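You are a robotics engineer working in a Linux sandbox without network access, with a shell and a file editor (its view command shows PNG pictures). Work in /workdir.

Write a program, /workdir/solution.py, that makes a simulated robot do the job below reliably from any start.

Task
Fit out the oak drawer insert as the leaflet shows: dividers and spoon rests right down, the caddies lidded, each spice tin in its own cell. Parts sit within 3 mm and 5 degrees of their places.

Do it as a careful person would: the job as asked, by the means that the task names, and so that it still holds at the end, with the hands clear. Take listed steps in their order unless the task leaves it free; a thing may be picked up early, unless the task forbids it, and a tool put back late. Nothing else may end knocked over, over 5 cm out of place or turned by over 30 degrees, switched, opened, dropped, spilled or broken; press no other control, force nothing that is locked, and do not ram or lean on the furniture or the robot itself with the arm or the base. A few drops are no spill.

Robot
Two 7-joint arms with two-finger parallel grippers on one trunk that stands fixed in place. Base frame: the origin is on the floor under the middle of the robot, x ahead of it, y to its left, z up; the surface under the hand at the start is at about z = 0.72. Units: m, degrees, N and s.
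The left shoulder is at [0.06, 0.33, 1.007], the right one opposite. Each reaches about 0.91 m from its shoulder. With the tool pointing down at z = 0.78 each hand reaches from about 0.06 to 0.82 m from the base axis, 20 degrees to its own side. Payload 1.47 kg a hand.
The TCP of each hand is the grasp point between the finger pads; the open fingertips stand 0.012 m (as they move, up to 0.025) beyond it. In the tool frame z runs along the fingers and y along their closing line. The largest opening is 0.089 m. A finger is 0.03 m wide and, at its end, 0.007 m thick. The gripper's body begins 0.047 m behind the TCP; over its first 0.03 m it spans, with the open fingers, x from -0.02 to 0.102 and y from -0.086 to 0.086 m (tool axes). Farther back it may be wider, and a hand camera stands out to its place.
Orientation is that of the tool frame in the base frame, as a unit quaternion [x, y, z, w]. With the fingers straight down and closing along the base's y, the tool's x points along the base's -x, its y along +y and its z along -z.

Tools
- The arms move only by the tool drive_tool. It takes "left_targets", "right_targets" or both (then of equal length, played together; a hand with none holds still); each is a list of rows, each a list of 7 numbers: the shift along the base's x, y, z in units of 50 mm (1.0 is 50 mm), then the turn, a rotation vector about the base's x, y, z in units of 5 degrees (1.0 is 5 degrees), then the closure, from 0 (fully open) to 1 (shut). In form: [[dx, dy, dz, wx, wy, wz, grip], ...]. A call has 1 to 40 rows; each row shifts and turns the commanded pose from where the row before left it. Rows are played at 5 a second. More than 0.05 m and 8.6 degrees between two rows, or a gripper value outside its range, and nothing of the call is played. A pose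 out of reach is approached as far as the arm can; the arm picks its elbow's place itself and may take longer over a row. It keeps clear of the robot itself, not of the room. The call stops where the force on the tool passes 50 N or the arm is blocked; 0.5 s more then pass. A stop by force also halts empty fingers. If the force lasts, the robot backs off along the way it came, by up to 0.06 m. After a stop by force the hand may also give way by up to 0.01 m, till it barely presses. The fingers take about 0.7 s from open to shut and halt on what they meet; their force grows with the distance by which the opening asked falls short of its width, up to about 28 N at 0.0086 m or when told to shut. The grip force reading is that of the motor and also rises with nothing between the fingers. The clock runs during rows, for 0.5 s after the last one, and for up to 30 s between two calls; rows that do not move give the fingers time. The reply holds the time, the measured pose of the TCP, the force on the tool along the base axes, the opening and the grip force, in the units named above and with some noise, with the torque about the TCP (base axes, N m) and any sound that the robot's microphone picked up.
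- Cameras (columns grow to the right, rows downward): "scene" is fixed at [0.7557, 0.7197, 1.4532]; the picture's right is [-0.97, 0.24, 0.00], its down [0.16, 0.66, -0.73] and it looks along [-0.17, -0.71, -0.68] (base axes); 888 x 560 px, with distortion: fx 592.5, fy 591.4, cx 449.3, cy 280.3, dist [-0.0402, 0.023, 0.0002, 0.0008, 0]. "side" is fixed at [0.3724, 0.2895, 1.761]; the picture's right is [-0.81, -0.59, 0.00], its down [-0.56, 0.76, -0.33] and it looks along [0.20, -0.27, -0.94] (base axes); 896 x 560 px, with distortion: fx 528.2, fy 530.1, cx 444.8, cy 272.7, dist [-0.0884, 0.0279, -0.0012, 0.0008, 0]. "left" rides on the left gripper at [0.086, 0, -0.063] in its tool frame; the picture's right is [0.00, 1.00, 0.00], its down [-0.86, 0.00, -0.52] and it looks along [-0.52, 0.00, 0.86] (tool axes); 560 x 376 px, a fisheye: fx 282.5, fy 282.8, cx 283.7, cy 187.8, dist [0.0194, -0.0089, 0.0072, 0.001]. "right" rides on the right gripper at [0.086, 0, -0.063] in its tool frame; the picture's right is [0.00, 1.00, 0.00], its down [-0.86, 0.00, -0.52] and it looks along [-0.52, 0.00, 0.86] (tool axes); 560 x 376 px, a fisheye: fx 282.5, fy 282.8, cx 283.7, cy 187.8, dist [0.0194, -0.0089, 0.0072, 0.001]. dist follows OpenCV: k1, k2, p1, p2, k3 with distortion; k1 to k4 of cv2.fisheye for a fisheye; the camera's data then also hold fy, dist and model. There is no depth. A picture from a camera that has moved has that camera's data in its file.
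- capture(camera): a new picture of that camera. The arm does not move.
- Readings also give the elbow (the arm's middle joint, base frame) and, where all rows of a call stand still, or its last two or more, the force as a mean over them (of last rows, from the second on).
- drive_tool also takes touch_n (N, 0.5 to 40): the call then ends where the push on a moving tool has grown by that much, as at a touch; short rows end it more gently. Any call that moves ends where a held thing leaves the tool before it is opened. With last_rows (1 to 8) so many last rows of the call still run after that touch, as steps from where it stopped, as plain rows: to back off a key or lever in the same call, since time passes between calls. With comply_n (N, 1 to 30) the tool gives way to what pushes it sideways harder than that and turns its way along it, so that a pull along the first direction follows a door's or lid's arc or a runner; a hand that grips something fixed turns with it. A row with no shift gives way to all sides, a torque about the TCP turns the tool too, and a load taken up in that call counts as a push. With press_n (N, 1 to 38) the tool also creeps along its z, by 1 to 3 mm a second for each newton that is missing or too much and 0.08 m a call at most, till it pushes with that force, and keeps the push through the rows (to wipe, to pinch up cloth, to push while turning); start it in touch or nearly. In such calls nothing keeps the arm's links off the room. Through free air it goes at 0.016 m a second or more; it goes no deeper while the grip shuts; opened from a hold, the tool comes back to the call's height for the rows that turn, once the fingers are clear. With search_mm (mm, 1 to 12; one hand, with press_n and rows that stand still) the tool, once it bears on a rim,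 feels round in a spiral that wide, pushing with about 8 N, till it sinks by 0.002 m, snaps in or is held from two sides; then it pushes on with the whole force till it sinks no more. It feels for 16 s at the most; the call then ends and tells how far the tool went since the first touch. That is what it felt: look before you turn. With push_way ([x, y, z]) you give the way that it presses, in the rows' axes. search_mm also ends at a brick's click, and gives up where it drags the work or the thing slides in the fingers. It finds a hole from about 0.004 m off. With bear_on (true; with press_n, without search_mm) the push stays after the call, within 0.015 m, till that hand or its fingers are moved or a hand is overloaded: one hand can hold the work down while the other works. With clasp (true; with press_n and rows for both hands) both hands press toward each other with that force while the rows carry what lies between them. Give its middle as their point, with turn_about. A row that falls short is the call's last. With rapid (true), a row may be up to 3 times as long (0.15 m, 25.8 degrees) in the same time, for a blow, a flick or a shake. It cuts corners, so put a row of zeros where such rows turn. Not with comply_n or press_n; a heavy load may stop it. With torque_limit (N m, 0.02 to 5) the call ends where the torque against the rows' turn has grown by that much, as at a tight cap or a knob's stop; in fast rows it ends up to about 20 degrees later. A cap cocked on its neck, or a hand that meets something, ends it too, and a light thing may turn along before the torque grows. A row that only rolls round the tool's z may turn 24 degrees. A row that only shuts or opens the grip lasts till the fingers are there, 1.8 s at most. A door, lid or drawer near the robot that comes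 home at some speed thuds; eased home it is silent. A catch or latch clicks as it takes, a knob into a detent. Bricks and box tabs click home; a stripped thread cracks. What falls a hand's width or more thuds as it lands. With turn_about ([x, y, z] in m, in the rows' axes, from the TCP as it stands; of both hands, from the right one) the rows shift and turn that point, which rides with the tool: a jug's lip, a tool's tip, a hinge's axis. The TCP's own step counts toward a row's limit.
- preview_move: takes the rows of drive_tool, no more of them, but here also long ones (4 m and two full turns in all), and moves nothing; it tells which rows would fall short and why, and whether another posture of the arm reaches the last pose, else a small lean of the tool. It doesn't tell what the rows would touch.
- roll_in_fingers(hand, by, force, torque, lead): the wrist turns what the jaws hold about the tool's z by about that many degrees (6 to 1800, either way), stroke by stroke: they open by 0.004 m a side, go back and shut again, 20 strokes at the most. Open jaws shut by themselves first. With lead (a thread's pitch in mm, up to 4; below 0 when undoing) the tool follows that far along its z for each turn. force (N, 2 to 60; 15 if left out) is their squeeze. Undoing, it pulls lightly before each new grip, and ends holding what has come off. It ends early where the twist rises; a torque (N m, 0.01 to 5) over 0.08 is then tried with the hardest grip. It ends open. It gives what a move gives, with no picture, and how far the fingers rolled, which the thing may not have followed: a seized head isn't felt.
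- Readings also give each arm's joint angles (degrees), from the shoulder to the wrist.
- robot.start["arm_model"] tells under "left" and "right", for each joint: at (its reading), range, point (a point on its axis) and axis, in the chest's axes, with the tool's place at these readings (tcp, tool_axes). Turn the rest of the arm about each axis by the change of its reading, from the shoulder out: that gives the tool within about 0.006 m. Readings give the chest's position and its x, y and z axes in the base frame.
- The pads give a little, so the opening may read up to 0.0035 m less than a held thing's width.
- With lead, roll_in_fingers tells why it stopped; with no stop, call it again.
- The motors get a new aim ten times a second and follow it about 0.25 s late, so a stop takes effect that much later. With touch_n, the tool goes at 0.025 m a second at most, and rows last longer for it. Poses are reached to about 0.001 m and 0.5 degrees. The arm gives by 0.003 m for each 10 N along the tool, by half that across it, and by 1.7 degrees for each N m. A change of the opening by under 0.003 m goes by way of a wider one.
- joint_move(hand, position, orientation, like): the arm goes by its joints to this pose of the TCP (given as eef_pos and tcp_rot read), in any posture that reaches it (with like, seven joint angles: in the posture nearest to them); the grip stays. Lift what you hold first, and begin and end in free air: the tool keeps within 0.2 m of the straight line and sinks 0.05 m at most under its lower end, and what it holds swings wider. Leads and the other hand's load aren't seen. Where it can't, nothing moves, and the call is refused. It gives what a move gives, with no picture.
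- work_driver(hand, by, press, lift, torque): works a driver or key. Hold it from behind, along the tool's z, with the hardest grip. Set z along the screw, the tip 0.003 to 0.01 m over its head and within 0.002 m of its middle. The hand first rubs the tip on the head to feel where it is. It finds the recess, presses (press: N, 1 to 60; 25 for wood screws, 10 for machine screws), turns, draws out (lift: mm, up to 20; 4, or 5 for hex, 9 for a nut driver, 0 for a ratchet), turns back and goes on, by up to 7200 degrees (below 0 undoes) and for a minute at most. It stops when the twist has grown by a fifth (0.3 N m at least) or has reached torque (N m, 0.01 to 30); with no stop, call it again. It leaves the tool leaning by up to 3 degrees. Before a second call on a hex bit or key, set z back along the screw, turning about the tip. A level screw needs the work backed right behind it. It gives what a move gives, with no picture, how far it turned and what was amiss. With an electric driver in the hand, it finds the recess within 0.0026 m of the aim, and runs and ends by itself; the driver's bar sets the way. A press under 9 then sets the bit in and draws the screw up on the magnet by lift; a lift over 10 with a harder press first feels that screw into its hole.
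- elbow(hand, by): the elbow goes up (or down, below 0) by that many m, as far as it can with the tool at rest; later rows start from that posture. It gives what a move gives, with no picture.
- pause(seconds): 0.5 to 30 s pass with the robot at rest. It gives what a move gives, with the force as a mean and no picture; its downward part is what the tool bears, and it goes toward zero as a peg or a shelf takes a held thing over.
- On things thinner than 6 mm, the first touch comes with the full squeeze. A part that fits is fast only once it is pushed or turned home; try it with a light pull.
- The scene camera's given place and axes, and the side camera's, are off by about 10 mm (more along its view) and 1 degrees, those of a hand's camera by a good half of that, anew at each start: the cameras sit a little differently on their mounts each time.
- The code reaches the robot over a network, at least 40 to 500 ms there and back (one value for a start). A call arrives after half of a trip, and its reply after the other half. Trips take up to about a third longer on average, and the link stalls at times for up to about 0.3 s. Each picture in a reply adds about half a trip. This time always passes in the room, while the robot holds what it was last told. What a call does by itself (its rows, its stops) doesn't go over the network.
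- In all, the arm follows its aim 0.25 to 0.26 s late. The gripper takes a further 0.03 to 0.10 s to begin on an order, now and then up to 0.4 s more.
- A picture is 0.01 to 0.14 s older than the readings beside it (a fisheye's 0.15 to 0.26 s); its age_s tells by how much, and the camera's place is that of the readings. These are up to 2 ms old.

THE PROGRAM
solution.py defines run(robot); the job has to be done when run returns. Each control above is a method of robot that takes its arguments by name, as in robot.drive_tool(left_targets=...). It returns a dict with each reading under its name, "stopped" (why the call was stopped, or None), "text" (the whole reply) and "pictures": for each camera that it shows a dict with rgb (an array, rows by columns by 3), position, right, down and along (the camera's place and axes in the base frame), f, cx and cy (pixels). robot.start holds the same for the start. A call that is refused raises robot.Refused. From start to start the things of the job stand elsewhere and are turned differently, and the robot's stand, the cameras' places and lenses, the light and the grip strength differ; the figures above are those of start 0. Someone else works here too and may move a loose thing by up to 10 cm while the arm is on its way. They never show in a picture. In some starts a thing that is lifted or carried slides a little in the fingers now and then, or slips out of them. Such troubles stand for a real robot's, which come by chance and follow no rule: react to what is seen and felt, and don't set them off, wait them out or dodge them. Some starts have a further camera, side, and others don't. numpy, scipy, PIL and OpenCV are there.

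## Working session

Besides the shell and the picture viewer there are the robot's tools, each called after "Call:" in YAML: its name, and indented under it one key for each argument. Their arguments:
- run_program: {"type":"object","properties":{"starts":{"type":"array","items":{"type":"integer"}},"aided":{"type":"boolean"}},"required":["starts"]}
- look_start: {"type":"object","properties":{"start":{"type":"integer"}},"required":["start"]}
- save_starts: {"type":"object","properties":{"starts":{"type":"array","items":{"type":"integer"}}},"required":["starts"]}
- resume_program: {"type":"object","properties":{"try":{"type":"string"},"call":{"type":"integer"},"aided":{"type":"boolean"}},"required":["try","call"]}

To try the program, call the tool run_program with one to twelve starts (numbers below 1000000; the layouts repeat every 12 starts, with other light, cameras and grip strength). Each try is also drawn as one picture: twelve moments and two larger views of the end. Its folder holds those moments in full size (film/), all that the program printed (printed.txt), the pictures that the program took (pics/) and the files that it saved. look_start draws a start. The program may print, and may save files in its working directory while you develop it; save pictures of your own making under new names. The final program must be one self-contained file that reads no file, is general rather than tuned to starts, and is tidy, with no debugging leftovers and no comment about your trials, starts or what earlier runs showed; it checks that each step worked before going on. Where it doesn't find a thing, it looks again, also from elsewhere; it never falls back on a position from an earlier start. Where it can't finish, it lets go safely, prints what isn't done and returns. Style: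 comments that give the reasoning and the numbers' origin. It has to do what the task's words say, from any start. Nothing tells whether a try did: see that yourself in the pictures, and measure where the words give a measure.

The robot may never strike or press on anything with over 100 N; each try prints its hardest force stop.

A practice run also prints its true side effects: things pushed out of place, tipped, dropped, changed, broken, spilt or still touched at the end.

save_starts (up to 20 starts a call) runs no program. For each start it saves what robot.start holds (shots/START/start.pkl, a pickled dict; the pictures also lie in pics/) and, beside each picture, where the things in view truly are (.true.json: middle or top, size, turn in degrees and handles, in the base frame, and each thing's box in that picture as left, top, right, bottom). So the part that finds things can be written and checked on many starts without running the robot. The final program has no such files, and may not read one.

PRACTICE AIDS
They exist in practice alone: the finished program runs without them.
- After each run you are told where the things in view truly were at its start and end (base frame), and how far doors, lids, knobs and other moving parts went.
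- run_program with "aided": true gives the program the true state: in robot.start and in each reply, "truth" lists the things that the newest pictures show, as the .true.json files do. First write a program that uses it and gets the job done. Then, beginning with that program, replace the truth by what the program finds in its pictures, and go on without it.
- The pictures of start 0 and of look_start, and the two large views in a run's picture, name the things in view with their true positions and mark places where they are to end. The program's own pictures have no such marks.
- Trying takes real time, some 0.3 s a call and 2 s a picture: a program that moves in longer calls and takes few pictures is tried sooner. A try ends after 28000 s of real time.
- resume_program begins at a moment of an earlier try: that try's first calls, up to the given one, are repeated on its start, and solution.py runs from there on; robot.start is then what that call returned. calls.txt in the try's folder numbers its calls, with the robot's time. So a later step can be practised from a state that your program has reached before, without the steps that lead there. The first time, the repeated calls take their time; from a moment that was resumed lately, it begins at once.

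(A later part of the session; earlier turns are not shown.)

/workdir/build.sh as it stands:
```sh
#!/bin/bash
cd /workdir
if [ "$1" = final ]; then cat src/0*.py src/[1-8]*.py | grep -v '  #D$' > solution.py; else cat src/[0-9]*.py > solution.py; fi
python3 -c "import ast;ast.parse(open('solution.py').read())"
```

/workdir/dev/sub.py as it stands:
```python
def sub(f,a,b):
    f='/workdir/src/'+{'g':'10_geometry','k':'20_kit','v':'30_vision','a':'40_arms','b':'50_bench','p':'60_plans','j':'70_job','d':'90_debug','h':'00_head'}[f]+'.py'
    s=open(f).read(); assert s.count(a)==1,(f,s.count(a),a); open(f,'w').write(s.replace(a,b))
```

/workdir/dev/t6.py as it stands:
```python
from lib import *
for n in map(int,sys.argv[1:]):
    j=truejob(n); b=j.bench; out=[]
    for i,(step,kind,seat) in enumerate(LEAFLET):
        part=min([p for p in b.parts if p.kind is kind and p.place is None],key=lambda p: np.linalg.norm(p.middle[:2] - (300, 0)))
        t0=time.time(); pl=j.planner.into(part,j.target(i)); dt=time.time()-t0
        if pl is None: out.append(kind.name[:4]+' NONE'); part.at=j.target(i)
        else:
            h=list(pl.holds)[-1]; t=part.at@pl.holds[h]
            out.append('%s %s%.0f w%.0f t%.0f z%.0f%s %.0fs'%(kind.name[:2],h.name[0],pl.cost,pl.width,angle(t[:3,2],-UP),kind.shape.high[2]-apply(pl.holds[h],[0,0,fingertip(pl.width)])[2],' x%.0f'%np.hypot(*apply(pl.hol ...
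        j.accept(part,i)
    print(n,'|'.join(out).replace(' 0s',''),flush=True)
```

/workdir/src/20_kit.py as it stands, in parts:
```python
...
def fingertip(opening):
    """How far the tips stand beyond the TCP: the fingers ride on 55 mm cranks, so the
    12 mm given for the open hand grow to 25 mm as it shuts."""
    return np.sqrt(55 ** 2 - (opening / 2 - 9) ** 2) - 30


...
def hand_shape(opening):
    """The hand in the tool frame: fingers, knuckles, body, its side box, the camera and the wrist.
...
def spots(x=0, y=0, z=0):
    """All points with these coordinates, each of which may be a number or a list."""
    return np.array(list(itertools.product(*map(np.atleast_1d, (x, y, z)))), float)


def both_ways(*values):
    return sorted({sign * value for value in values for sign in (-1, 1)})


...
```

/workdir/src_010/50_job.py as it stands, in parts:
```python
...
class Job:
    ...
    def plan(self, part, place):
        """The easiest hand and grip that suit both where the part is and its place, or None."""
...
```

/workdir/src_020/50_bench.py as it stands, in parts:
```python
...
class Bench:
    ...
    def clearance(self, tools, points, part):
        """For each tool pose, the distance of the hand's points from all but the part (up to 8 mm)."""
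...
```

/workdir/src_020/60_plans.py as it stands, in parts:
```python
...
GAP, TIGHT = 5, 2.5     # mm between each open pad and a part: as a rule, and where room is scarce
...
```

```bash
cd /workdir/dev; cat > e8.py <<'E'
from sub import sub
sub('p','''    def cost(self, hand, tools, width, gap, part=None):
        """Strain, plus a price for coming near things with the fingers a gap wider than width, or shut on it."""
''','''    def room(self, tools, width, gap, part):
        """How near a hand comes to all but the part, with its fingers a gap wider than width, or shut on it."""
        tips = spots((-15, 0, 15), both_ways(width / 2, width / 2 + 7), fingertip(width))
        return self.bench.clearance(tools, np.vstack([hand_shape(width + 2 * gap).points, tips]), part)

    def cost(self, hand, tools, width, gap, part=None):
        """Strain, plus a price for coming near things. A hand is placed to 1 mm, so it needs more room than that."""
''')
sub('p','''            tips = spots((-15, 0, 15), both_ways(width / 2, width / 2 + 7), fingertip(width))
            room = self.bench.clearance(tools[usable], np.vstack([hand_shape(width + 2 * gap).points, tips]), part)
''','''            room = self.room(tools[usable], width, gap, part)
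''')
sub('j','''        roomy = np.isfinite([self.planner.cost(hand, tools[hand][None], plan.width, GAP, part) for hand in hands]).all()
''','''        roomy = self.planner.room(np.array(list(tools.values())), plan.width, GAP, part).min() > 1
''')
E
python3 e8.py; cd ..; grep -vE 'candidate|proposals|settle' runs/020_start79/log.txt | awk '/LANE/{f=1} f{print} /accept spoon rest \[[0-2]\./{if(f)exit}' | grep -vE "truth (oak|long|cross|pepp|papr|thym|curr|wal|cad)" | awk '/drag/{d=9} !/  >/||d-->0' | sed -e 's/array(//g; s/ cpu[0-9]*//; s/^ *[0-9.]* //; s/  */ /g; s/ j\[[^]]*\]//g' | grep -v "confirm insert" | cut -c1-150 | head -48
```

```text
c284 LANE False 674.4 171.3 760.0 yaw 172.0 tilt 0.0
c290 MISHAP dropped on purpose
c293 search spoon rest [673. 171. 835.]
c296 truth spoon rest (0.67, 0.141, 0.742) -8.0 90
c309 hunt 10 spoon rest 0.5 673.5 166.0 742.6 yaw -7.4 tilt 90.0
c309 hunt 24 spoon rest 0.5 673.6 166.1 742.8 yaw -7.6 tilt 90.4
c309 fallen spoon rest 0.5 673.5 166.0 742.6 yaw -7.4 tilt 90.0
c309 ==== step 4 spoon rest
c309 accept spoon rest [54.09 90.01] [-0.1 78.4 16.3]
c309 drag spoon rest left [-8. 0. -0.] [670. 141. 780.] [ -3. -22. -0.]
c310 > l [607.3, 186.1, 880.6] o88.9/0 F[1, 0, 0] r [400.0, -400.1, 970.2] o89.1/0 F[0, 0, 0] 
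c311 > l [670.0, 141.8, 863.2] o0.3/23 F[0, 0, 1] r [400.0, -400.1, 970.2] o89.1/0 F[0, 0, 0] 
c312 > l [670.8, 141.2, 842.9] o0.3/23 F[-1, 0, 0] r [400.0, -400.1, 970.2] o89.1/0 F[0, 1, 0] 
c313 > l [670.9, 141.8, 782.5] o0.3/23 F[-1, 0, 0] r [399.9, -400.1, 970.2] o89.1/0 F[0, 0, 0] 
c314 > l [670.6, 141.7, 780.0] o0.3/23 F[0, -1, 1] r [399.9, -400.1, 970.2] o89.1/0 F[0, 0, 0] 
c315 > l [670.2, 141.9, 776.3] o0.3/22 F[0, 1, 0] r [400.0, -400.1, 970.2] o89.1/0 F[0, 0, 0] stopped in row 6 (left hand): the force on the tool chan
c316 > l [668.5, 121.3, 776.1] o0.3/22 F[0, 2, 5] r [399.9, -400.1, 970.2] o89.1/0 F[0, 0, 0] 
c316 search spoon rest [668. 121. 743.]
c317 > l [666.2, 119.8, 858.4] o88.7/0 F[1, 0, -1] r [400.1, -400.1, 970.1] o89.1/0 F[0, 0, 1] 
c318 > l [623.9, 104.5, 890.7] o88.7/0 F[0, 0, 0] r [400.0, -400.1, 970.2] o89.1/0 F[0, 1, 0] 
c320 truth spoon rest (0.668, 0.124, 0.742) -8.0 90
c334 hunt 10 spoon rest 0.49 671.3 149.2 742.3 yaw -7.6 tilt 90.0
c334 hunt 24 spoon rest 0.47 671.2 149.3 742.8 yaw -7.4 tilt 90.7
c334 fallen spoon rest 0.47 671.2 149.3 742.7 yaw -7.4 tilt 90.6
c334 ==== step 4 spoon rest
c334 accept spoon rest [37.27 90.64] [ 0.1 61.2 16.5]
c334 plan spoon rest 17.7 50 {'left': ([-7., 1., -0.]), [ 0., 20., 25.]))}
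c340 confirm spoon rest 0.55 [0.49, -0.59, 0.02, -0.0, -0.0, -1.1]
c348 take over right [ 60. 35. -20.] 58.8 [ 0. 0. 55.]
c362 NUDGE 520.4 -17.7 720.2 yaw -97.7 tilt 0.0
c368 ==== step 5 spoon rest
c368 accept spoon rest [212.39 0.32] [-186.3 -101.9 -6.1]
c368 plan spoon rest 6.0 19.5 {'left': ([-8., -0., 0.]), [ 0., -0., 51.]))}
c375 truth spoon rest (0.335, -0.001, 0.745) -8.0 0
c375 confirm spoon rest 0.81 [-0.33, -0.29, -0.09, -0.0, -0.0, -0.22]
c384 truth spoon rest (0.534, 0.076, 0.824) -8.0 0
c384 MISHAP the insert isn't where it was
c391 search insert [520. -18. 748.]
c396 truth spoon rest (0.336, 0.0, 0.745) -8.0 0
c414 find insert 0.77 581.5 5.1 720.2 yaw -98.0 tilt 0.0
c414 search spoon rest [336. -0. 745.]
c435 fallen spoon rest 0.74 336.7 0.2 719.6 yaw -8.6 tilt 0.3
c435 ==== step 5 spoon rest
c435 accept spoon rest [276.14 0.69] [-241.7 -133.1 -6.5]
c435 plan spoon rest 6.0 19.5 {'left': ([-9., -0., -0.]), [ 0., -0., 45.]))}
c440 confirm spoon rest 0.81 [-0.52, -0.71, 0.02, -0.0, 0.0, 0.08]
c448 truth spoon rest (0.595, 0.098, 0.822) -8.0 0
c451 truth spoon rest (0.595, 0.098, 0.821) -8.0 0
```

```bash
cd /workdir; ./build.sh final; grep -nE "log\(|log_|#D|inject|truth|open\(|pickle|trial[s ]|start [0-9]|run [0-9]" solution.py | cut -c1-140; grep -cE '.{121,}' solution.py; cd dev; timeout 200 python3 t6.py 2 | cut -c1-400; cd ..; cp solution.py keep_021.py; python3 -c "import solution; print(solution.run)"; rm -rf __pycache__
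```

```text
936:        # The fingers may start 0.5 s late and need 0.7 s for their whole way.
1122:        trials = [Thing(part.shape, at) for at in poses]
1123:        ranked = sorted(((fit(trial, views, scene, doubt), trial) for trial in trials), key=lambda found: -found[0])
1124:        for score, trial in ranked[:8]:
0
2 lo r15 w8 t15 z19|lo r31 w8 t20 z19|cr l6 w8 t0 z22 3s|cr l6 w8 t0 z22 1s|sp l6 w20 t0 z30 3s|sp l6 w20 t0 z24 1s|sp l6 w20 t0 z30 1s|ca r12 w58 t8 z8 1s|ca r11 w58 t0 z10 1s|li r11 w16 t15 z7 1s|li r11 w16 t8 z10|pe r9 w56 t0 z13 3s|pa r10 w56 t0 z13 x8 5s|th r9 w56 t0 z13 3s|cu r9 w56 t0 z13 4s
<function run at 0x7f940a9216c0>
```

```bash
cd /workdir; sed -i -E 's/\btrials\b/guesses/g; s/\btrial\b/guess/g' src/50_bench.py; ./build.sh final; grep -c trial solution.py; grep -nE "guess" solution.py | head -4 | cut -c1-130; grep -cE '.{121,}' solution.py; cp solution.py keep_021.py; md5sum solution.py
```

```text
0
1122:        guesses = [Thing(part.shape, at) for at in poses]
1123:        ranked = sorted(((fit(guess, views, scene, doubt), guess) for guess in guesses), key=lambda found: -found[0])
1124:        for score, guess in ranked[:8]:
1129:                before, axes = score, guess.at[:3, :3]
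0
001d19b32a2a3469c51c680e337f6418  solution.py
```

Call:
run_program:
  starts: [91,92,93,94,95,96,97,98,99,100,101,102]
  aided: false

```text
start 91: the program ran to its end; ended at 1135 s after 639 calls; force stops 0; side effects: none; picture: runs/021_start91/film.png
truly, at the start (base frame, m): oak drawer insert middle [0.581, 0.005, 0.748], turned -98.0 degrees; long divider middle [0.75, -0.01, 0.747], turned -90.0 degrees; cross divider middle [0.615, 0.29, 0.747], turned 0.0 degrees; long divider middle [0.792, -0.01, 0.747], turned -90.0 degrees; cross divider middle [0.615, 0.246, 0.747], turned 0.0 degrees; spoon rest middle [0.434, 0.364, 0.745], turned -28.0 degrees; spoon rest middle [0.558, 0.356, 0.745], turned 37.0 degrees; spoon rest middle [0.806, 0.361, 0.745], turned 1.0 degrees; pepper tin middle [0.426, -0.352, 0.751], turned -67.0 degrees; paprika tin middle [0.619, -0.284, 0.751], turned -89.0 degrees; thyme tin middle [0.509, -0.395, 0.751], turned -98.0 degrees; curry tin middle [0.478, -0.26, 0.751], turned -100.0 degrees; walnut caddy middle [0.696, -0.282, 0.749], turned -95.0 degrees; caddy lid middle [0.777, -0.256, 0.733], turned -96.0 degrees; walnut caddy middle [0.674, -0.416, 0.749], turned -92.0 degrees; caddy lid middle [0.758, -0.412, 0.733], turned -82.0 degrees
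truly, at the end (base frame, m): oak drawer insert middle [0.581, 0.005, 0.748], turned -98.0 degrees; long divider middle [0.547, 0.01, 0.754], turned -98.0 degrees; cross divider middle [0.573, -0.049, 0.754], turned -8.0 degrees; long divider middle [0.615, 0.0, 0.754], turned -98.0 degrees; cross divider middle [0.563, -0.118, 0.754], turned -8.0 degrees; spoon rest middle [0.664, 0.089, 0.751], turned -8.0 degrees; spoon rest middle [0.595, 0.098, 0.751], turned -8.0 degrees; spoon rest middle [0.525, 0.109, 0.751], turned -8.0 degrees; pepper tin middle [0.568, -0.083, 0.763], turned -63.0 degrees; paprika tin middle [0.559, -0.152, 0.763], turned -96.0 degrees; thyme tin middle [0.502, -0.074, 0.763], turned -96.0 degrees; curry tin middle [0.491, -0.142, 0.763], turned -105.0 degrees; walnut caddy middle [0.638, -0.092, 0.761], turned -98.0 degrees; caddy lid middle [0.639, -0.091, 0.797], turned -98.0 degrees; walnut caddy middle [0.627, -0.162, 0.761], turned -98.0 degrees; caddy lid middle [0.627, -0.162, 0.797], turned -98.0 degrees
All parts are in their places.

start 92: the program ran to its end; ended at 1281 s after 620 calls; force stops 0; side effects: none; picture: runs/021_start92/film.png
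truly, at the start (base frame, m): oak drawer insert middle [0.6, -0.01, 0.748], turned -95.0 degrees; long divider middle [0.75, -0.01, 0.747], turned -90.0 degrees; cross divider middle [0.615, 0.29, 0.747], turned 0.0 degrees; long divider middle [0.792, -0.01, 0.747], turned -90.0 degrees; cross divider middle [0.615, 0.246, 0.747], turned 0.0 degrees; spoon rest middle [0.546, 0.353, 0.745], turned 28.0 degrees; spoon rest middle [0.628, 0.368, 0.745], turned -1.0 degrees; spoon rest middle [0.625, 0.426, 0.745], turned -32.0 degrees; pepper tin middle [0.424, -0.337, 0.751], turned -71.0 degrees; paprika tin middle [0.606, -0.265, 0.751], turned -84.0 degrees; thyme tin middle [0.516, -0.371, 0.751], turned -64.0 degrees; curry tin middle [0.513, -0.285, 0.751], turned -87.0 degrees; walnut caddy middle [0.685, -0.265, 0.749], turned -87.0 degrees; caddy lid middle [0.783, -0.275, 0.733], turned -83.0 degrees; walnut caddy middle [0.61, -0.405, 0.749], turned -62.0 degrees; caddy lid middle [0.762, -0.414, 0.733], turned -91.0 degrees
truly, at the end (base frame, m): oak drawer insert middle [0.6, -0.01, 0.748], turned -95.0 degrees; long divider middle [0.565, -0.006, 0.754], turned -95.0 degrees; cross divider middle [0.595, -0.065, 0.754], turned -5.0 degrees; long divider middle [0.634, -0.013, 0.754], turned -95.0 degrees; cross divider middle [0.589, -0.133, 0.754], turned -5.0 degrees; spoon rest middle [0.678, 0.078, 0.751], turned -5.0 degrees; spoon rest middle [0.609, 0.084, 0.751], turned -5.0 degrees; spoon rest middle [0.539, 0.091, 0.751], turned -5.0 degrees; pepper tin middle [0.592, -0.098, 0.763], turned -76.0 degrees; paprika tin middle [0.586, -0.167, 0.763], turned -77.0 degrees; thyme tin middle [0.524, -0.092, 0.763], turned -66.0 degrees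; curry tin middle [0.517, -0.161, 0.763], turned -82.0 degrees; walnut caddy middle [0.661, -0.105, 0.761], turned -95.0 degrees; caddy lid middle [0.66, -0.104, 0.797], turned -95.0 degrees; walnut caddy middle [0.655, -0.172, 0.761], turned -5.0 degrees; caddy lid middle [0.656, -0.172, 0.797], turned -95.0 degrees
All parts are in their places.

start 93: the program ran to its end; ended at 1199 s after 685 calls; force stops 0; side effects: none; picture: runs/021_start93/film.png
truly, at the start (base frame, m): oak drawer insert middle [0.549, -0.022, 0.748], turned -94.0 degrees; long divider middle [0.75, -0.01, 0.747], turned -90.0 degrees; cross divider middle [0.615, 0.29, 0.747], turned 0.0 degrees; long divider middle [0.792, -0.01, 0.747], turned -90.0 degrees; cross divider middle [0.615, 0.246, 0.747], turned 0.0 degrees; spoon rest middle [0.424, 0.354, 0.745], turned 37.0 degrees; spoon rest middle [0.573, 0.392, 0.745], turned 9.0 degrees; spoon rest middle [0.726, 0.394, 0.745], turned -18.0 degrees; pepper tin middle [0.508, -0.41, 0.751], turned -79.0 degrees; paprika tin middle [0.596, -0.281, 0.751], turned -99.0 degrees; thyme tin middle [0.606, -0.406, 0.751], turned -89.0 degrees; curry tin middle [0.425, -0.282, 0.751], turned -111.0 degrees; walnut caddy middle [0.705, -0.288, 0.749], turned -82.0 degrees; caddy lid middle [0.791, -0.286, 0.733], turned -95.0 degrees; walnut caddy middle [0.687, -0.397, 0.749], turned -79.0 degrees; caddy lid middle [0.781, -0.37, 0.733], turned -87.0 degrees
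truly, at the end (base frame, m): oak drawer insert middle [0.549, -0.021, 0.748], turned -94.0 degrees; long divider middle [0.515, -0.019, 0.754], turned -94.0 degrees; cross divider middle [0.546, -0.077, 0.754], turned -4.0 degrees; long divider middle [0.583, -0.024, 0.754], turned -94.0 degrees; cross divider middle [0.541, -0.145, 0.754], turned -4.0 degrees; spoon rest middle [0.623, 0.068, 0.751], turned -4.0 degrees; spoon rest middle [0.555, 0.073, 0.751], turned -4.0 degrees; spoon rest middle [0.486, 0.077, 0.751], turned -3.0 degrees; pepper tin middle [0.543, -0.111, 0.763], turned -84.0 degrees; paprika tin middle [0.541, -0.179, 0.763], turned -94.0 degrees; thyme tin middle [0.474, -0.106, 0.763], turned -93.0 degrees; curry tin middle [0.471, -0.175, 0.763], turned -113.0 degrees; walnut caddy middle [0.613, -0.115, 0.761], turned -93.0 degrees; caddy lid middle [0.613, -0.116, 0.797], turned -93.0 degrees; walnut caddy middle [0.609, -0.184, 0.761], turned -3.0 degrees; caddy lid middle [0.608, -0.185, 0.797], turned -93.0 degrees
All parts are in their places.

start 94: the program ran to its end; ended at 1066 s after 660 calls; force stops 0; side effects: none; picture: runs/021_start94/film.png
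truly, at the start (base frame, m): oak drawer insert middle [0.546, -0.017, 0.748], turned -94.0 degrees; long divider middle [0.75, -0.01, 0.747], turned -90.0 degrees; cross divider middle [0.615, 0.29, 0.747], turned 0.0 degrees; long divider middle [0.792, -0.01, 0.747], turned -90.0 degrees; cross divider middle [0.615, 0.246, 0.747], turned 0.0 degrees; spoon rest middle [0.451, 0.379, 0.745], turned -38.0 degrees; spoon rest middle [0.575, 0.404, 0.745], turned -2.0 degrees; spoon rest middle [0.791, 0.232, 0.745], turned 36.0 degrees; pepper tin middle [0.492, -0.374, 0.751], turned -93.0 degrees; paprika tin middle [0.616, -0.284, 0.751], turned -88.0 degrees; thyme tin middle [0.602, -0.379, 0.751], turned -120.0 degrees; curry tin middle [0.446, -0.271, 0.751], turned -88.0 degrees; walnut caddy middle [0.702, -0.292, 0.749], turned -94.0 degrees; caddy lid middle [0.781, -0.287, 0.733], turned -88.0 degrees; walnut caddy middle [0.695, -0.373, 0.749], turned -90.0 degrees; caddy lid middle [0.781, -0.393, 0.733], turned -105.0 degrees
truly, at the end (base frame, m): oak drawer insert middle [0.546, -0.016, 0.748], turned -94.0 degrees; long divider middle [0.512, -0.014, 0.754], turned -94.0 degrees; cross divider middle [0.543, -0.072, 0.754], turned -4.0 degrees; long divider middle [0.581, -0.019, 0.754], turned -94.0 degrees; cross divider middle [0.538, -0.14, 0.754], turned -4.0 degrees; spoon rest middle [0.622, 0.073, 0.751], turned -4.0 degrees; spoon rest middle [0.553, 0.077, 0.751], turned -4.0 degrees; spoon rest middle [0.484, 0.083, 0.751], turned -4.0 degrees; pepper tin middle [0.542, -0.107, 0.763], turned -97.0 degrees; paprika tin middle [0.535, -0.175, 0.763], turned -82.0 degrees; thyme tin middle [0.472, -0.102, 0.763], turned -128.0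 degrees; curry tin middle [0.467, -0.169, 0.763], turned -82.0 degrees; walnut caddy middle [0.609, -0.111, 0.761], turned -93.0 degrees; caddy lid middle [0.609, -0.11, 0.797], turned -93.0 degrees; walnut caddy middle [0.606, -0.178, 0.761], turned -94.0 degrees; caddy lid middle [0.606, -0.178, 0.797], turned -94.0 degrees
Mishap: the thyme tin isn't where it was
All parts are in their places.

start 95: the program ran to its end; ended at 1143 s after 668 calls; force stops 0; side effects: none; picture: runs/021_start95/film.png
truly, at the start (base frame, m): oak drawer insert middle [0.571, -0.001, 0.748], turned -81.0 degrees; long divider middle [0.75, -0.01, 0.747], turned -90.0 degrees; cross divider middle [0.615, 0.29, 0.747], turned 0.0 degrees; long divider middle [0.792, -0.01, 0.747], turned -90.0 degrees; cross divider middle [0.615, 0.246, 0.747], turned 0.0 degrees; spoon rest middle [0.454, 0.272, 0.745], turned 33.0 degrees; spoon rest middle [0.625, 0.372, 0.745], turned 17.0 degrees; spoon rest middle [0.757, 0.39, 0.745], turned -22.0 degrees; pepper tin middle [0.402, -0.307, 0.751], turned -93.0 degrees; paprika tin middle [0.611, -0.292, 0.751], turned -102.0 degrees; thyme tin middle [0.524, -0.373, 0.751], turned -117.0 degrees; curry tin middle [0.5, -0.28, 0.751], turned -77.0 degrees; walnut caddy middle [0.696, -0.294, 0.749], turned -90.0 degrees; caddy lid middle [0.787, -0.28, 0.733], turned -87.0 degrees; walnut caddy middle [0.635, -0.401, 0.749], turned -88.0 degrees; caddy lid middle [0.75, -0.399, 0.733], turned -91.0 degrees
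truly, at the end (base frame, m): oak drawer insert middle [0.571, -0.001, 0.748], turned -81.0 degrees; long divider middle [0.537, -0.006, 0.754], turned -81.0 degrees; cross divider middle [0.58, -0.055, 0.754], turned 9.0 degrees; long divider middle [0.605, 0.005, 0.754], turned -81.0 degrees; cross divider middle [0.591, -0.123, 0.754], turned 9.0 degrees; spoon rest middle [0.624, 0.103, 0.751], turned 9.0 degrees; spoon rest middle [0.556, 0.092, 0.751], turned 10.0 degrees; spoon rest middle [0.489, 0.081, 0.751], turned 9.0 degrees; pepper tin middle [0.586, -0.089, 0.763], turned -97.0 degrees; paprika tin middle [0.597, -0.158, 0.763], turned -96.0 degrees; thyme tin middle [0.517, -0.1, 0.763], turned -113.0 degrees; curry tin middle [0.529, -0.169, 0.763], turned -74.0 degrees; walnut caddy middle [0.654, -0.077, 0.761], turned -80.0 degrees; caddy lid middle [0.654, -0.076, 0.797], turned -80.0 degrees; walnut caddy middle [0.665, -0.147, 0.761], turned -80.0 degrees; caddy lid middle [0.666, -0.146, 0.797], turned -81.0 degrees
Mishap: the caddy isn't where it was
All parts are in their places.

start 96: the program ran to its end; ended at 1305 s after 656 calls; force stops 0; side effects: none; picture: runs/021_start96/film.png
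truly, at the start (base frame, m): oak drawer insert middle [0.571, -0.001, 0.748], turned -104.0 degrees; long divider middle [0.75, -0.01, 0.747], turned -90.0 degrees; cross divider middle [0.615, 0.29, 0.747], turned 0.0 degrees; long divider middle [0.792, -0.01, 0.747], turned -90.0 degrees; cross divider middle [0.615, 0.246, 0.747], turned 0.0 degrees; spoon rest middle [0.5, 0.394, 0.745], turned 17.0 degrees; spoon rest middle [0.578, 0.396, 0.745], turned -3.0 degrees; spoon rest middle [0.81, 0.336, 0.745], turned 7.0 degrees; pepper tin middle [0.427, -0.318, 0.751], turned -61.0 degrees; paprika tin middle [0.607, -0.272, 0.751], turned -94.0 degrees; thyme tin middle [0.54, -0.347, 0.751], turned -89.0 degrees; curry tin middle [0.52, -0.273, 0.751], turned -92.0 degrees; walnut caddy middle [0.694, -0.278, 0.749], turned -85.0 degrees; caddy lid middle [0.773, -0.291, 0.733], turned -92.0 degrees; walnut caddy middle [0.633, -0.378, 0.749], turned -102.0 degrees; caddy lid middle [0.738, -0.397, 0.733], turned -102.0 degrees
truly, at the end (base frame, m): oak drawer insert middle [0.571, -0.001, 0.748], turned -104.0 degrees; long divider middle [0.538, 0.007, 0.754], turned -104.0 degrees; cross divider middle [0.558, -0.055, 0.754], turned -14.0 degrees; long divider middle [0.605, -0.009, 0.754], turned -104.0 degrees; cross divider middle [0.541, -0.121, 0.754], turned -14.0 degrees; spoon rest middle [0.661, 0.073, 0.751], turned -14.0 degrees; spoon rest middle [0.594, 0.09, 0.751], turned -14.0 degrees; spoon rest middle [0.527, 0.107, 0.751], turned -14.0 degrees; pepper tin middle [0.55, -0.087, 0.763], turned -67.0 degrees; paprika tin middle [0.533, -0.154, 0.763], turned -98.0 degrees; thyme tin middle [0.483, -0.071, 0.763], turned -89.0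 degrees; curry tin middle [0.466, -0.138, 0.763], turned -93.0 degrees; walnut caddy middle [0.618, -0.104, 0.761], turned -104.0 degrees; caddy lid middle [0.618, -0.104, 0.797], turned -104.0 degrees; walnut caddy middle [0.602, -0.17, 0.761], turned -104.0 degrees; caddy lid middle [0.602, -0.17, 0.797], turned -104.0 degrees
Mishap: the spoon rest has left the fingers
All parts are in their places.

start 97: the program ran to its end; ended at 1125 s after 632 calls; force stops 0; side effects: none; picture: runs/021_start97/film.png
truly, at the start (base frame, m): oak drawer insert middle [0.565, 0.016, 0.748], turned -97.0 degrees; long divider middle [0.75, -0.01, 0.747], turned -90.0 degrees; cross divider middle [0.615, 0.29, 0.747], turned 0.0 degrees; long divider middle [0.792, -0.01, 0.747], turned -90.0 degrees; cross divider middle [0.615, 0.246, 0.747], turned 0.0 degrees; spoon rest middle [0.54, 0.407, 0.745], turned 39.0 degrees; spoon rest middle [0.501, 0.335, 0.745], turned -16.0 degrees; spoon rest middle [0.677, 0.386, 0.745], turned 36.0 degrees; pepper tin middle [0.432, -0.271, 0.751], turned -56.0 degrees; paprika tin middle [0.609, -0.254, 0.751], turned -102.0 degrees; thyme tin middle [0.469, -0.382, 0.751], turned -92.0 degrees; curry tin middle [0.518, -0.293, 0.751], turned -95.0 degrees; walnut caddy middle [0.688, -0.25, 0.749], turned -88.0 degrees; caddy lid middle [0.794, -0.286, 0.733], turned -93.0 degrees; walnut caddy middle [0.697, -0.35, 0.749], turned -101.0 degrees; caddy lid middle [0.728, -0.439, 0.733], turned -101.0 degrees
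truly, at the end (base frame, m): oak drawer insert middle [0.565, 0.016, 0.748], turned -97.0 degrees; long divider middle [0.53, 0.02, 0.754], turned -96.0 degrees; cross divider middle [0.559, -0.039, 0.754], turned -6.0 degrees; long divider middle [0.599, 0.012, 0.754], turned -96.0 degrees; cross divider middle [0.551, -0.107, 0.754], turned -6.0 degrees; spoon rest middle [0.575, 0.11, 0.751], turned -6.0 degrees; spoon rest middle [0.644, 0.103, 0.751], turned -6.0 degrees; spoon rest middle [0.507, 0.118, 0.751], turned -7.0 degrees; pepper tin middle [0.554, -0.072, 0.763], turned -56.0 degrees; paprika tin middle [0.547, -0.141, 0.763], turned -96.0 degrees; thyme tin middle [0.486, -0.064, 0.763], turned -86.0 degrees; curry tin middle [0.478, -0.133, 0.763], turned -88.0 degrees; walnut caddy middle [0.623, -0.08, 0.761], turned -96.0 degrees; caddy lid middle [0.624, -0.079, 0.797], turned -96.0 degrees; walnut caddy middle [0.616, -0.149, 0.761], turned -97.0 degrees; caddy lid middle [0.616, -0.148, 0.797], turned -97.0 degrees
All parts are in their places.

start 98: the program ran to its end; ended at 1101 s after 702 calls; force stops 0; side effects: none; picture: runs/021_start98/film.png
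truly, at the start (base frame, m): oak drawer insert middle [0.551, 0.009, 0.748], turned -100.0 degrees; long divider middle [0.75, -0.01, 0.747], turned -90.0 degrees; cross divider middle [0.615, 0.29, 0.747], turned 0.0 degrees; long divider middle [0.792, -0.01, 0.747], turned -90.0 degrees; cross divider middle [0.615, 0.246, 0.747], turned 0.0 degrees; spoon rest middle [0.457, 0.274, 0.745], turned -10.0 degrees; spoon rest middle [0.527, 0.333, 0.745], turned 19.0 degrees; spoon rest middle [0.61, 0.371, 0.745], turned -24.0 degrees; pepper tin middle [0.418, -0.333, 0.751], turned -53.0 degrees; paprika tin middle [0.613, -0.262, 0.751], turned -96.0 degrees; thyme tin middle [0.579, -0.389, 0.751], turned -116.0 degrees; curry tin middle [0.533, -0.269, 0.751], turned -97.0 degrees; walnut caddy middle [0.689, -0.279, 0.749], turned -91.0 degrees; caddy lid middle [0.781, -0.265, 0.733], turned -95.0 degrees; walnut caddy middle [0.674, -0.359, 0.749], turned -106.0 degrees; caddy lid middle [0.686, -0.457, 0.733], turned -122.0 degrees
truly, at the end (base frame, m): oak drawer insert middle [0.552, 0.009, 0.748], turned -100.0 degrees; long divider middle [0.518, 0.015, 0.754], turned -100.0 degrees; cross divider middle [0.543, -0.045, 0.754], turned -10.0 degrees; long divider middle [0.586, 0.003, 0.754], turned -100.0 degrees; cross divider middle [0.531, -0.113, 0.754], turned -10.0 degrees; spoon rest middle [0.636, 0.09, 0.751], turned -10.0 degrees; spoon rest middle [0.569, 0.102, 0.751], turned -10.0 degrees; spoon rest middle [0.501, 0.114, 0.751], turned -10.0 degrees; pepper tin middle [0.537, -0.079, 0.763], turned -60.0 degrees; paprika tin middle [0.525, -0.148, 0.763], turned -98.0 degrees; thyme tin middle [0.47, -0.067, 0.763], turned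 -115.0 degrees; curry tin middle [0.457, -0.136, 0.763], turned -97.0 degrees; walnut caddy middle [0.606, -0.093, 0.761], turned -100.0 degrees; caddy lid middle [0.606, -0.093, 0.797], turned -100.0 degrees; walnut caddy middle [0.593, -0.158, 0.761], turned -100.0 degrees; caddy lid middle [0.592, -0.158, 0.797], turned -100.0 degrees
Mishap: the fingers didn't get the lid
All parts are in their places.

start 99: the program ran to its end; ended at 1207 s after 669 calls; force stops 0; side effects: none; picture: runs/021_start99/film.png
truly, at the start (base frame, m): oak drawer insert middle [0.577, -0.003, 0.748], turned -85.0 degrees; long divider middle [0.75, -0.01, 0.747], turned -90.0 degrees; cross divider middle [0.615, 0.29, 0.747], turned 0.0 degrees; long divider middle [0.792, -0.01, 0.747], turned -90.0 degrees; cross divider middle [0.615, 0.246, 0.747], turned 0.0 degrees; spoon rest middle [0.506, 0.365, 0.745], turned -27.0 degrees; spoon rest middle [0.605, 0.367, 0.745], turned -24.0 degrees; spoon rest middle [0.768, 0.377, 0.745], turned -11.0 degrees; pepper tin middle [0.429, -0.313, 0.751], turned -128.0 degrees; paprika tin middle [0.608, -0.29, 0.751], turned -107.0 degrees; thyme tin middle [0.547, -0.387, 0.751], turned -54.0 degrees; curry tin middle [0.523, -0.275, 0.751], turned -90.0 degrees; walnut caddy middle [0.693, -0.291, 0.749], turned -91.0 degrees; caddy lid middle [0.776, -0.257, 0.733], turned -103.0 degrees; walnut caddy middle [0.648, -0.377, 0.749], turned -74.0 degrees; caddy lid middle [0.743, -0.401, 0.733], turned -74.0 degrees
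truly, at the end (base frame, m): oak drawer insert middle [0.577, -0.003, 0.748], turned -85.0 degrees; long divider middle [0.543, -0.006, 0.754], turned -85.0 degrees; cross divider middle [0.582, -0.058, 0.754], turned 5.0 degrees; long divider middle [0.611, 0.0, 0.754], turned -85.0 degrees; cross divider middle [0.587, -0.127, 0.754], turned 5.0 degrees; spoon rest middle [0.639, 0.097, 0.751], turned 5.0 degrees; spoon rest middle [0.569, 0.091, 0.751], turned 5.0 degrees; spoon rest middle [0.501, 0.085, 0.751], turned 5.0 degrees; pepper tin middle [0.584, -0.093, 0.763], turned -123.0 degrees; paprika tin middle [0.589, -0.161, 0.763], turned -104.0 degrees; thyme tin middle [0.516, -0.099, 0.763], turned -55.0 degrees; curry tin middle [0.521, -0.167, 0.763], turned -89.0 degrees; walnut caddy middle [0.654, -0.087, 0.761], turned -85.0 degrees; caddy lid middle [0.654, -0.086, 0.797], turned -85.0 degrees; walnut caddy middle [0.658, -0.156, 0.761], turned -85.0 degrees; caddy lid middle [0.658, -0.156, 0.797], turned -85.0 degrees
Mishap: the cross divider isn't seen in its place
All parts are in their places.

start 100: the program ran to its end; ended at 1203 s after 630 calls; force stops 0; side effects: none; picture: runs/021_start100/film.png
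truly, at the start (base frame, m): oak drawer insert middle [0.555, -0.005, 0.748], turned -104.0 degrees; long divider middle [0.75, -0.01, 0.747], turned -90.0 degrees; cross divider middle [0.615, 0.29, 0.747], turned 0.0 degrees; long divider middle [0.792, -0.01, 0.747], turned -90.0 degrees; cross divider middle [0.615, 0.246, 0.747], turned 0.0 degrees; spoon rest middle [0.5, 0.367, 0.745], turned -26.0 degrees; spoon rest middle [0.598, 0.361, 0.745], turned 18.0 degrees; spoon rest middle [0.72, 0.334, 0.745], turned -29.0 degrees; pepper tin middle [0.403, -0.326, 0.751], turned -91.0 degrees; paprika tin middle [0.594, -0.292, 0.751], turned -94.0 degrees; thyme tin middle [0.508, -0.387, 0.751], turned -83.0 degrees; curry tin middle [0.51, -0.294, 0.751], turned -83.0 degrees; walnut caddy middle [0.674, -0.293, 0.749], turned -93.0 degrees; caddy lid middle [0.773, -0.258, 0.733], turned -94.0 degrees; walnut caddy middle [0.63, -0.4, 0.749], turned -86.0 degrees; caddy lid middle [0.777, -0.36, 0.733], turned -121.0 degrees
truly, at the end (base frame, m): oak drawer insert middle [0.555, -0.005, 0.748], turned -104.0 degrees; long divider middle [0.521, 0.003, 0.754], turned -104.0 degrees; cross divider middle [0.542, -0.058, 0.754], turned -14.0 degrees; long divider middle [0.588, -0.014, 0.754], turned -104.0 degrees; cross divider middle [0.524, -0.126, 0.754], turned -14.0 degrees; spoon rest middle [0.645, 0.07, 0.751], turned -14.0 degrees; spoon rest middle [0.578, 0.086, 0.751], turned -14.0 degrees; spoon rest middle [0.512, 0.103, 0.751], turned -14.0 degrees; pepper tin middle [0.534, -0.092, 0.763], turned -93.0 degrees; paprika tin middle [0.516, -0.159, 0.763], turned -89.0 degrees; thyme tin middle [0.465, -0.075, 0.763], turned -76.0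 degrees; curry tin middle [0.448, -0.142, 0.763], turned -76.0 degrees; walnut caddy middle [0.6, -0.109, 0.761], turned -104.0 degrees; caddy lid middle [0.6, -0.11, 0.797], turned -104.0 degrees; walnut caddy middle [0.583, -0.176, 0.761], turned -14.0 degrees; caddy lid middle [0.583, -0.177, 0.797], turned -104.0 degrees
All parts are in their places.

start 101: the program ran to its end; ended at 1426 s after 706 calls; force stops 0; side effects: none; picture: runs/021_start101/film.png
truly, at the start (base frame, m): oak drawer insert middle [0.548, 0.003, 0.748], turned -97.0 degrees; long divider middle [0.75, -0.01, 0.747], turned -90.0 degrees; cross divider middle [0.615, 0.29, 0.747], turned 0.0 degrees; long divider middle [0.792, -0.01, 0.747], turned -90.0 degrees; cross divider middle [0.615, 0.246, 0.747], turned 0.0 degrees; spoon rest middle [0.506, 0.391, 0.745], turned -11.0 degrees; spoon rest middle [0.634, 0.396, 0.745], turned -12.0 degrees; spoon rest middle [0.771, 0.315, 0.745], turned 21.0 degrees; pepper tin middle [0.387, -0.356, 0.751], turned -83.0 degrees; paprika tin middle [0.603, -0.264, 0.751], turned -81.0 degrees; thyme tin middle [0.542, -0.398, 0.751], turned -61.0 degrees; curry tin middle [0.476, -0.269, 0.751], turned -93.0 degrees; walnut caddy middle [0.692, -0.282, 0.749], turned -109.0 degrees; caddy lid middle [0.776, -0.268, 0.733], turned -85.0 degrees; walnut caddy middle [0.668, -0.411, 0.749], turned -61.0 degrees; caddy lid middle [0.761, -0.392, 0.733], turned -81.0 degrees
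truly, at the end (base frame, m): oak drawer insert middle [0.548, 0.003, 0.748], turned -97.0 degrees; long divider middle [0.515, 0.007, 0.754], turned -97.0 degrees; cross divider middle [0.541, -0.052, 0.754], turned -7.0 degrees; long divider middle [0.583, -0.001, 0.754], turned -97.0 degrees; cross divider middle [0.533, -0.12, 0.754], turned -7.0 degrees; spoon rest middle [0.628, 0.088, 0.751], turned -7.0 degrees; spoon rest middle [0.561, 0.096, 0.751], turned -7.0 degrees; spoon rest middle [0.492, 0.105, 0.751], turned -7.0 degrees; pepper tin middle [0.537, -0.086, 0.763], turned -76.0 degrees; paprika tin middle [0.53, -0.154, 0.763], turned -79.0 degrees; thyme tin middle [0.469, -0.076, 0.763], turned -56.0 degrees; curry tin middle [0.461, -0.146, 0.763], turned -90.0 degrees; walnut caddy middle [0.607, -0.095, 0.761], turned -97.0 degrees; caddy lid middle [0.607, -0.095, 0.797], turned -97.0 degrees; walnut caddy middle [0.596, -0.163, 0.761], turned -8.0 degrees; caddy lid middle [0.596, -0.163, 0.797], turned -98.0 degrees
Mishap: the fingers didn't get the lid
All parts are in their places.

start 102: the program ran to its end; ended at 1175 s after 716 calls; force stops 0; side effects: none; picture: runs/021_start102/film.png
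truly, at the start (base frame, m): oak drawer insert middle [0.591, 0.012, 0.748], turned -83.0 degrees; long divider middle [0.75, -0.01, 0.747], turned -90.0 degrees; cross divider middle [0.615, 0.29, 0.747], turned 0.0 degrees; long divider middle [0.792, -0.01, 0.747], turned -90.0 degrees; cross divider middle [0.615, 0.246, 0.747], turned 0.0 degrees; spoon rest middle [0.483, 0.336, 0.745], turned -31.0 degrees; spoon rest middle [0.56, 0.33, 0.745], turned 3.0 degrees; spoon rest middle [0.693, 0.416, 0.745], turned 14.0 degrees; pepper tin middle [0.432, -0.251, 0.751], turned -83.0 degrees; paprika tin middle [0.596, -0.277, 0.751], turned -90.0 degrees; thyme tin middle [0.593, -0.376, 0.751], turned -123.0 degrees; curry tin middle [0.521, -0.279, 0.751], turned -85.0 degrees; walnut caddy middle [0.696, -0.263, 0.749], turned -93.0 degrees; caddy lid middle [0.79, -0.261, 0.733], turned -82.0 degrees; walnut caddy middle [0.688, -0.357, 0.749], turned -92.0 degrees; caddy lid middle [0.777, -0.39, 0.733], turned -92.0 degrees
truly, at the end (base frame, m): oak drawer insert middle [0.591, 0.012, 0.748], turned -83.0 degrees; long divider middle [0.557, 0.008, 0.754], turned -83.0 degrees; cross divider middle [0.598, -0.043, 0.754], turned 7.0 degrees; long divider middle [0.626, 0.016, 0.754], turned -83.0 degrees; cross divider middle [0.607, -0.111, 0.754], turned 7.0 degrees; spoon rest middle [0.649, 0.114, 0.751], turned 7.0 degrees; spoon rest middle [0.581, 0.106, 0.751], turned 7.0 degrees; spoon rest middle [0.512, 0.097, 0.751], turned 7.0 degrees; pepper tin middle [0.602, -0.075, 0.763], turned -89.0 degrees; paprika tin middle [0.61, -0.145, 0.763], turned -84.0 degrees; thyme tin middle [0.533, -0.084, 0.763], turned -129.0 degrees; curry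 tin middle [0.541, -0.152, 0.763], turned -78.0 degrees; walnut caddy middle [0.671, -0.067, 0.761], turned -83.0 degrees; caddy lid middle [0.672, -0.067, 0.797], turned -83.0 degrees; walnut caddy middle [0.68, -0.135, 0.761], turned -83.0 degrees; caddy lid middle [0.68, -0.134, 0.797], turned -83.0 degrees
Mishap: the caddy has left the fingers
Mishap: the fingers didn't get the lid
Mishap: the lid has left the fingers
All parts are in their places.
```

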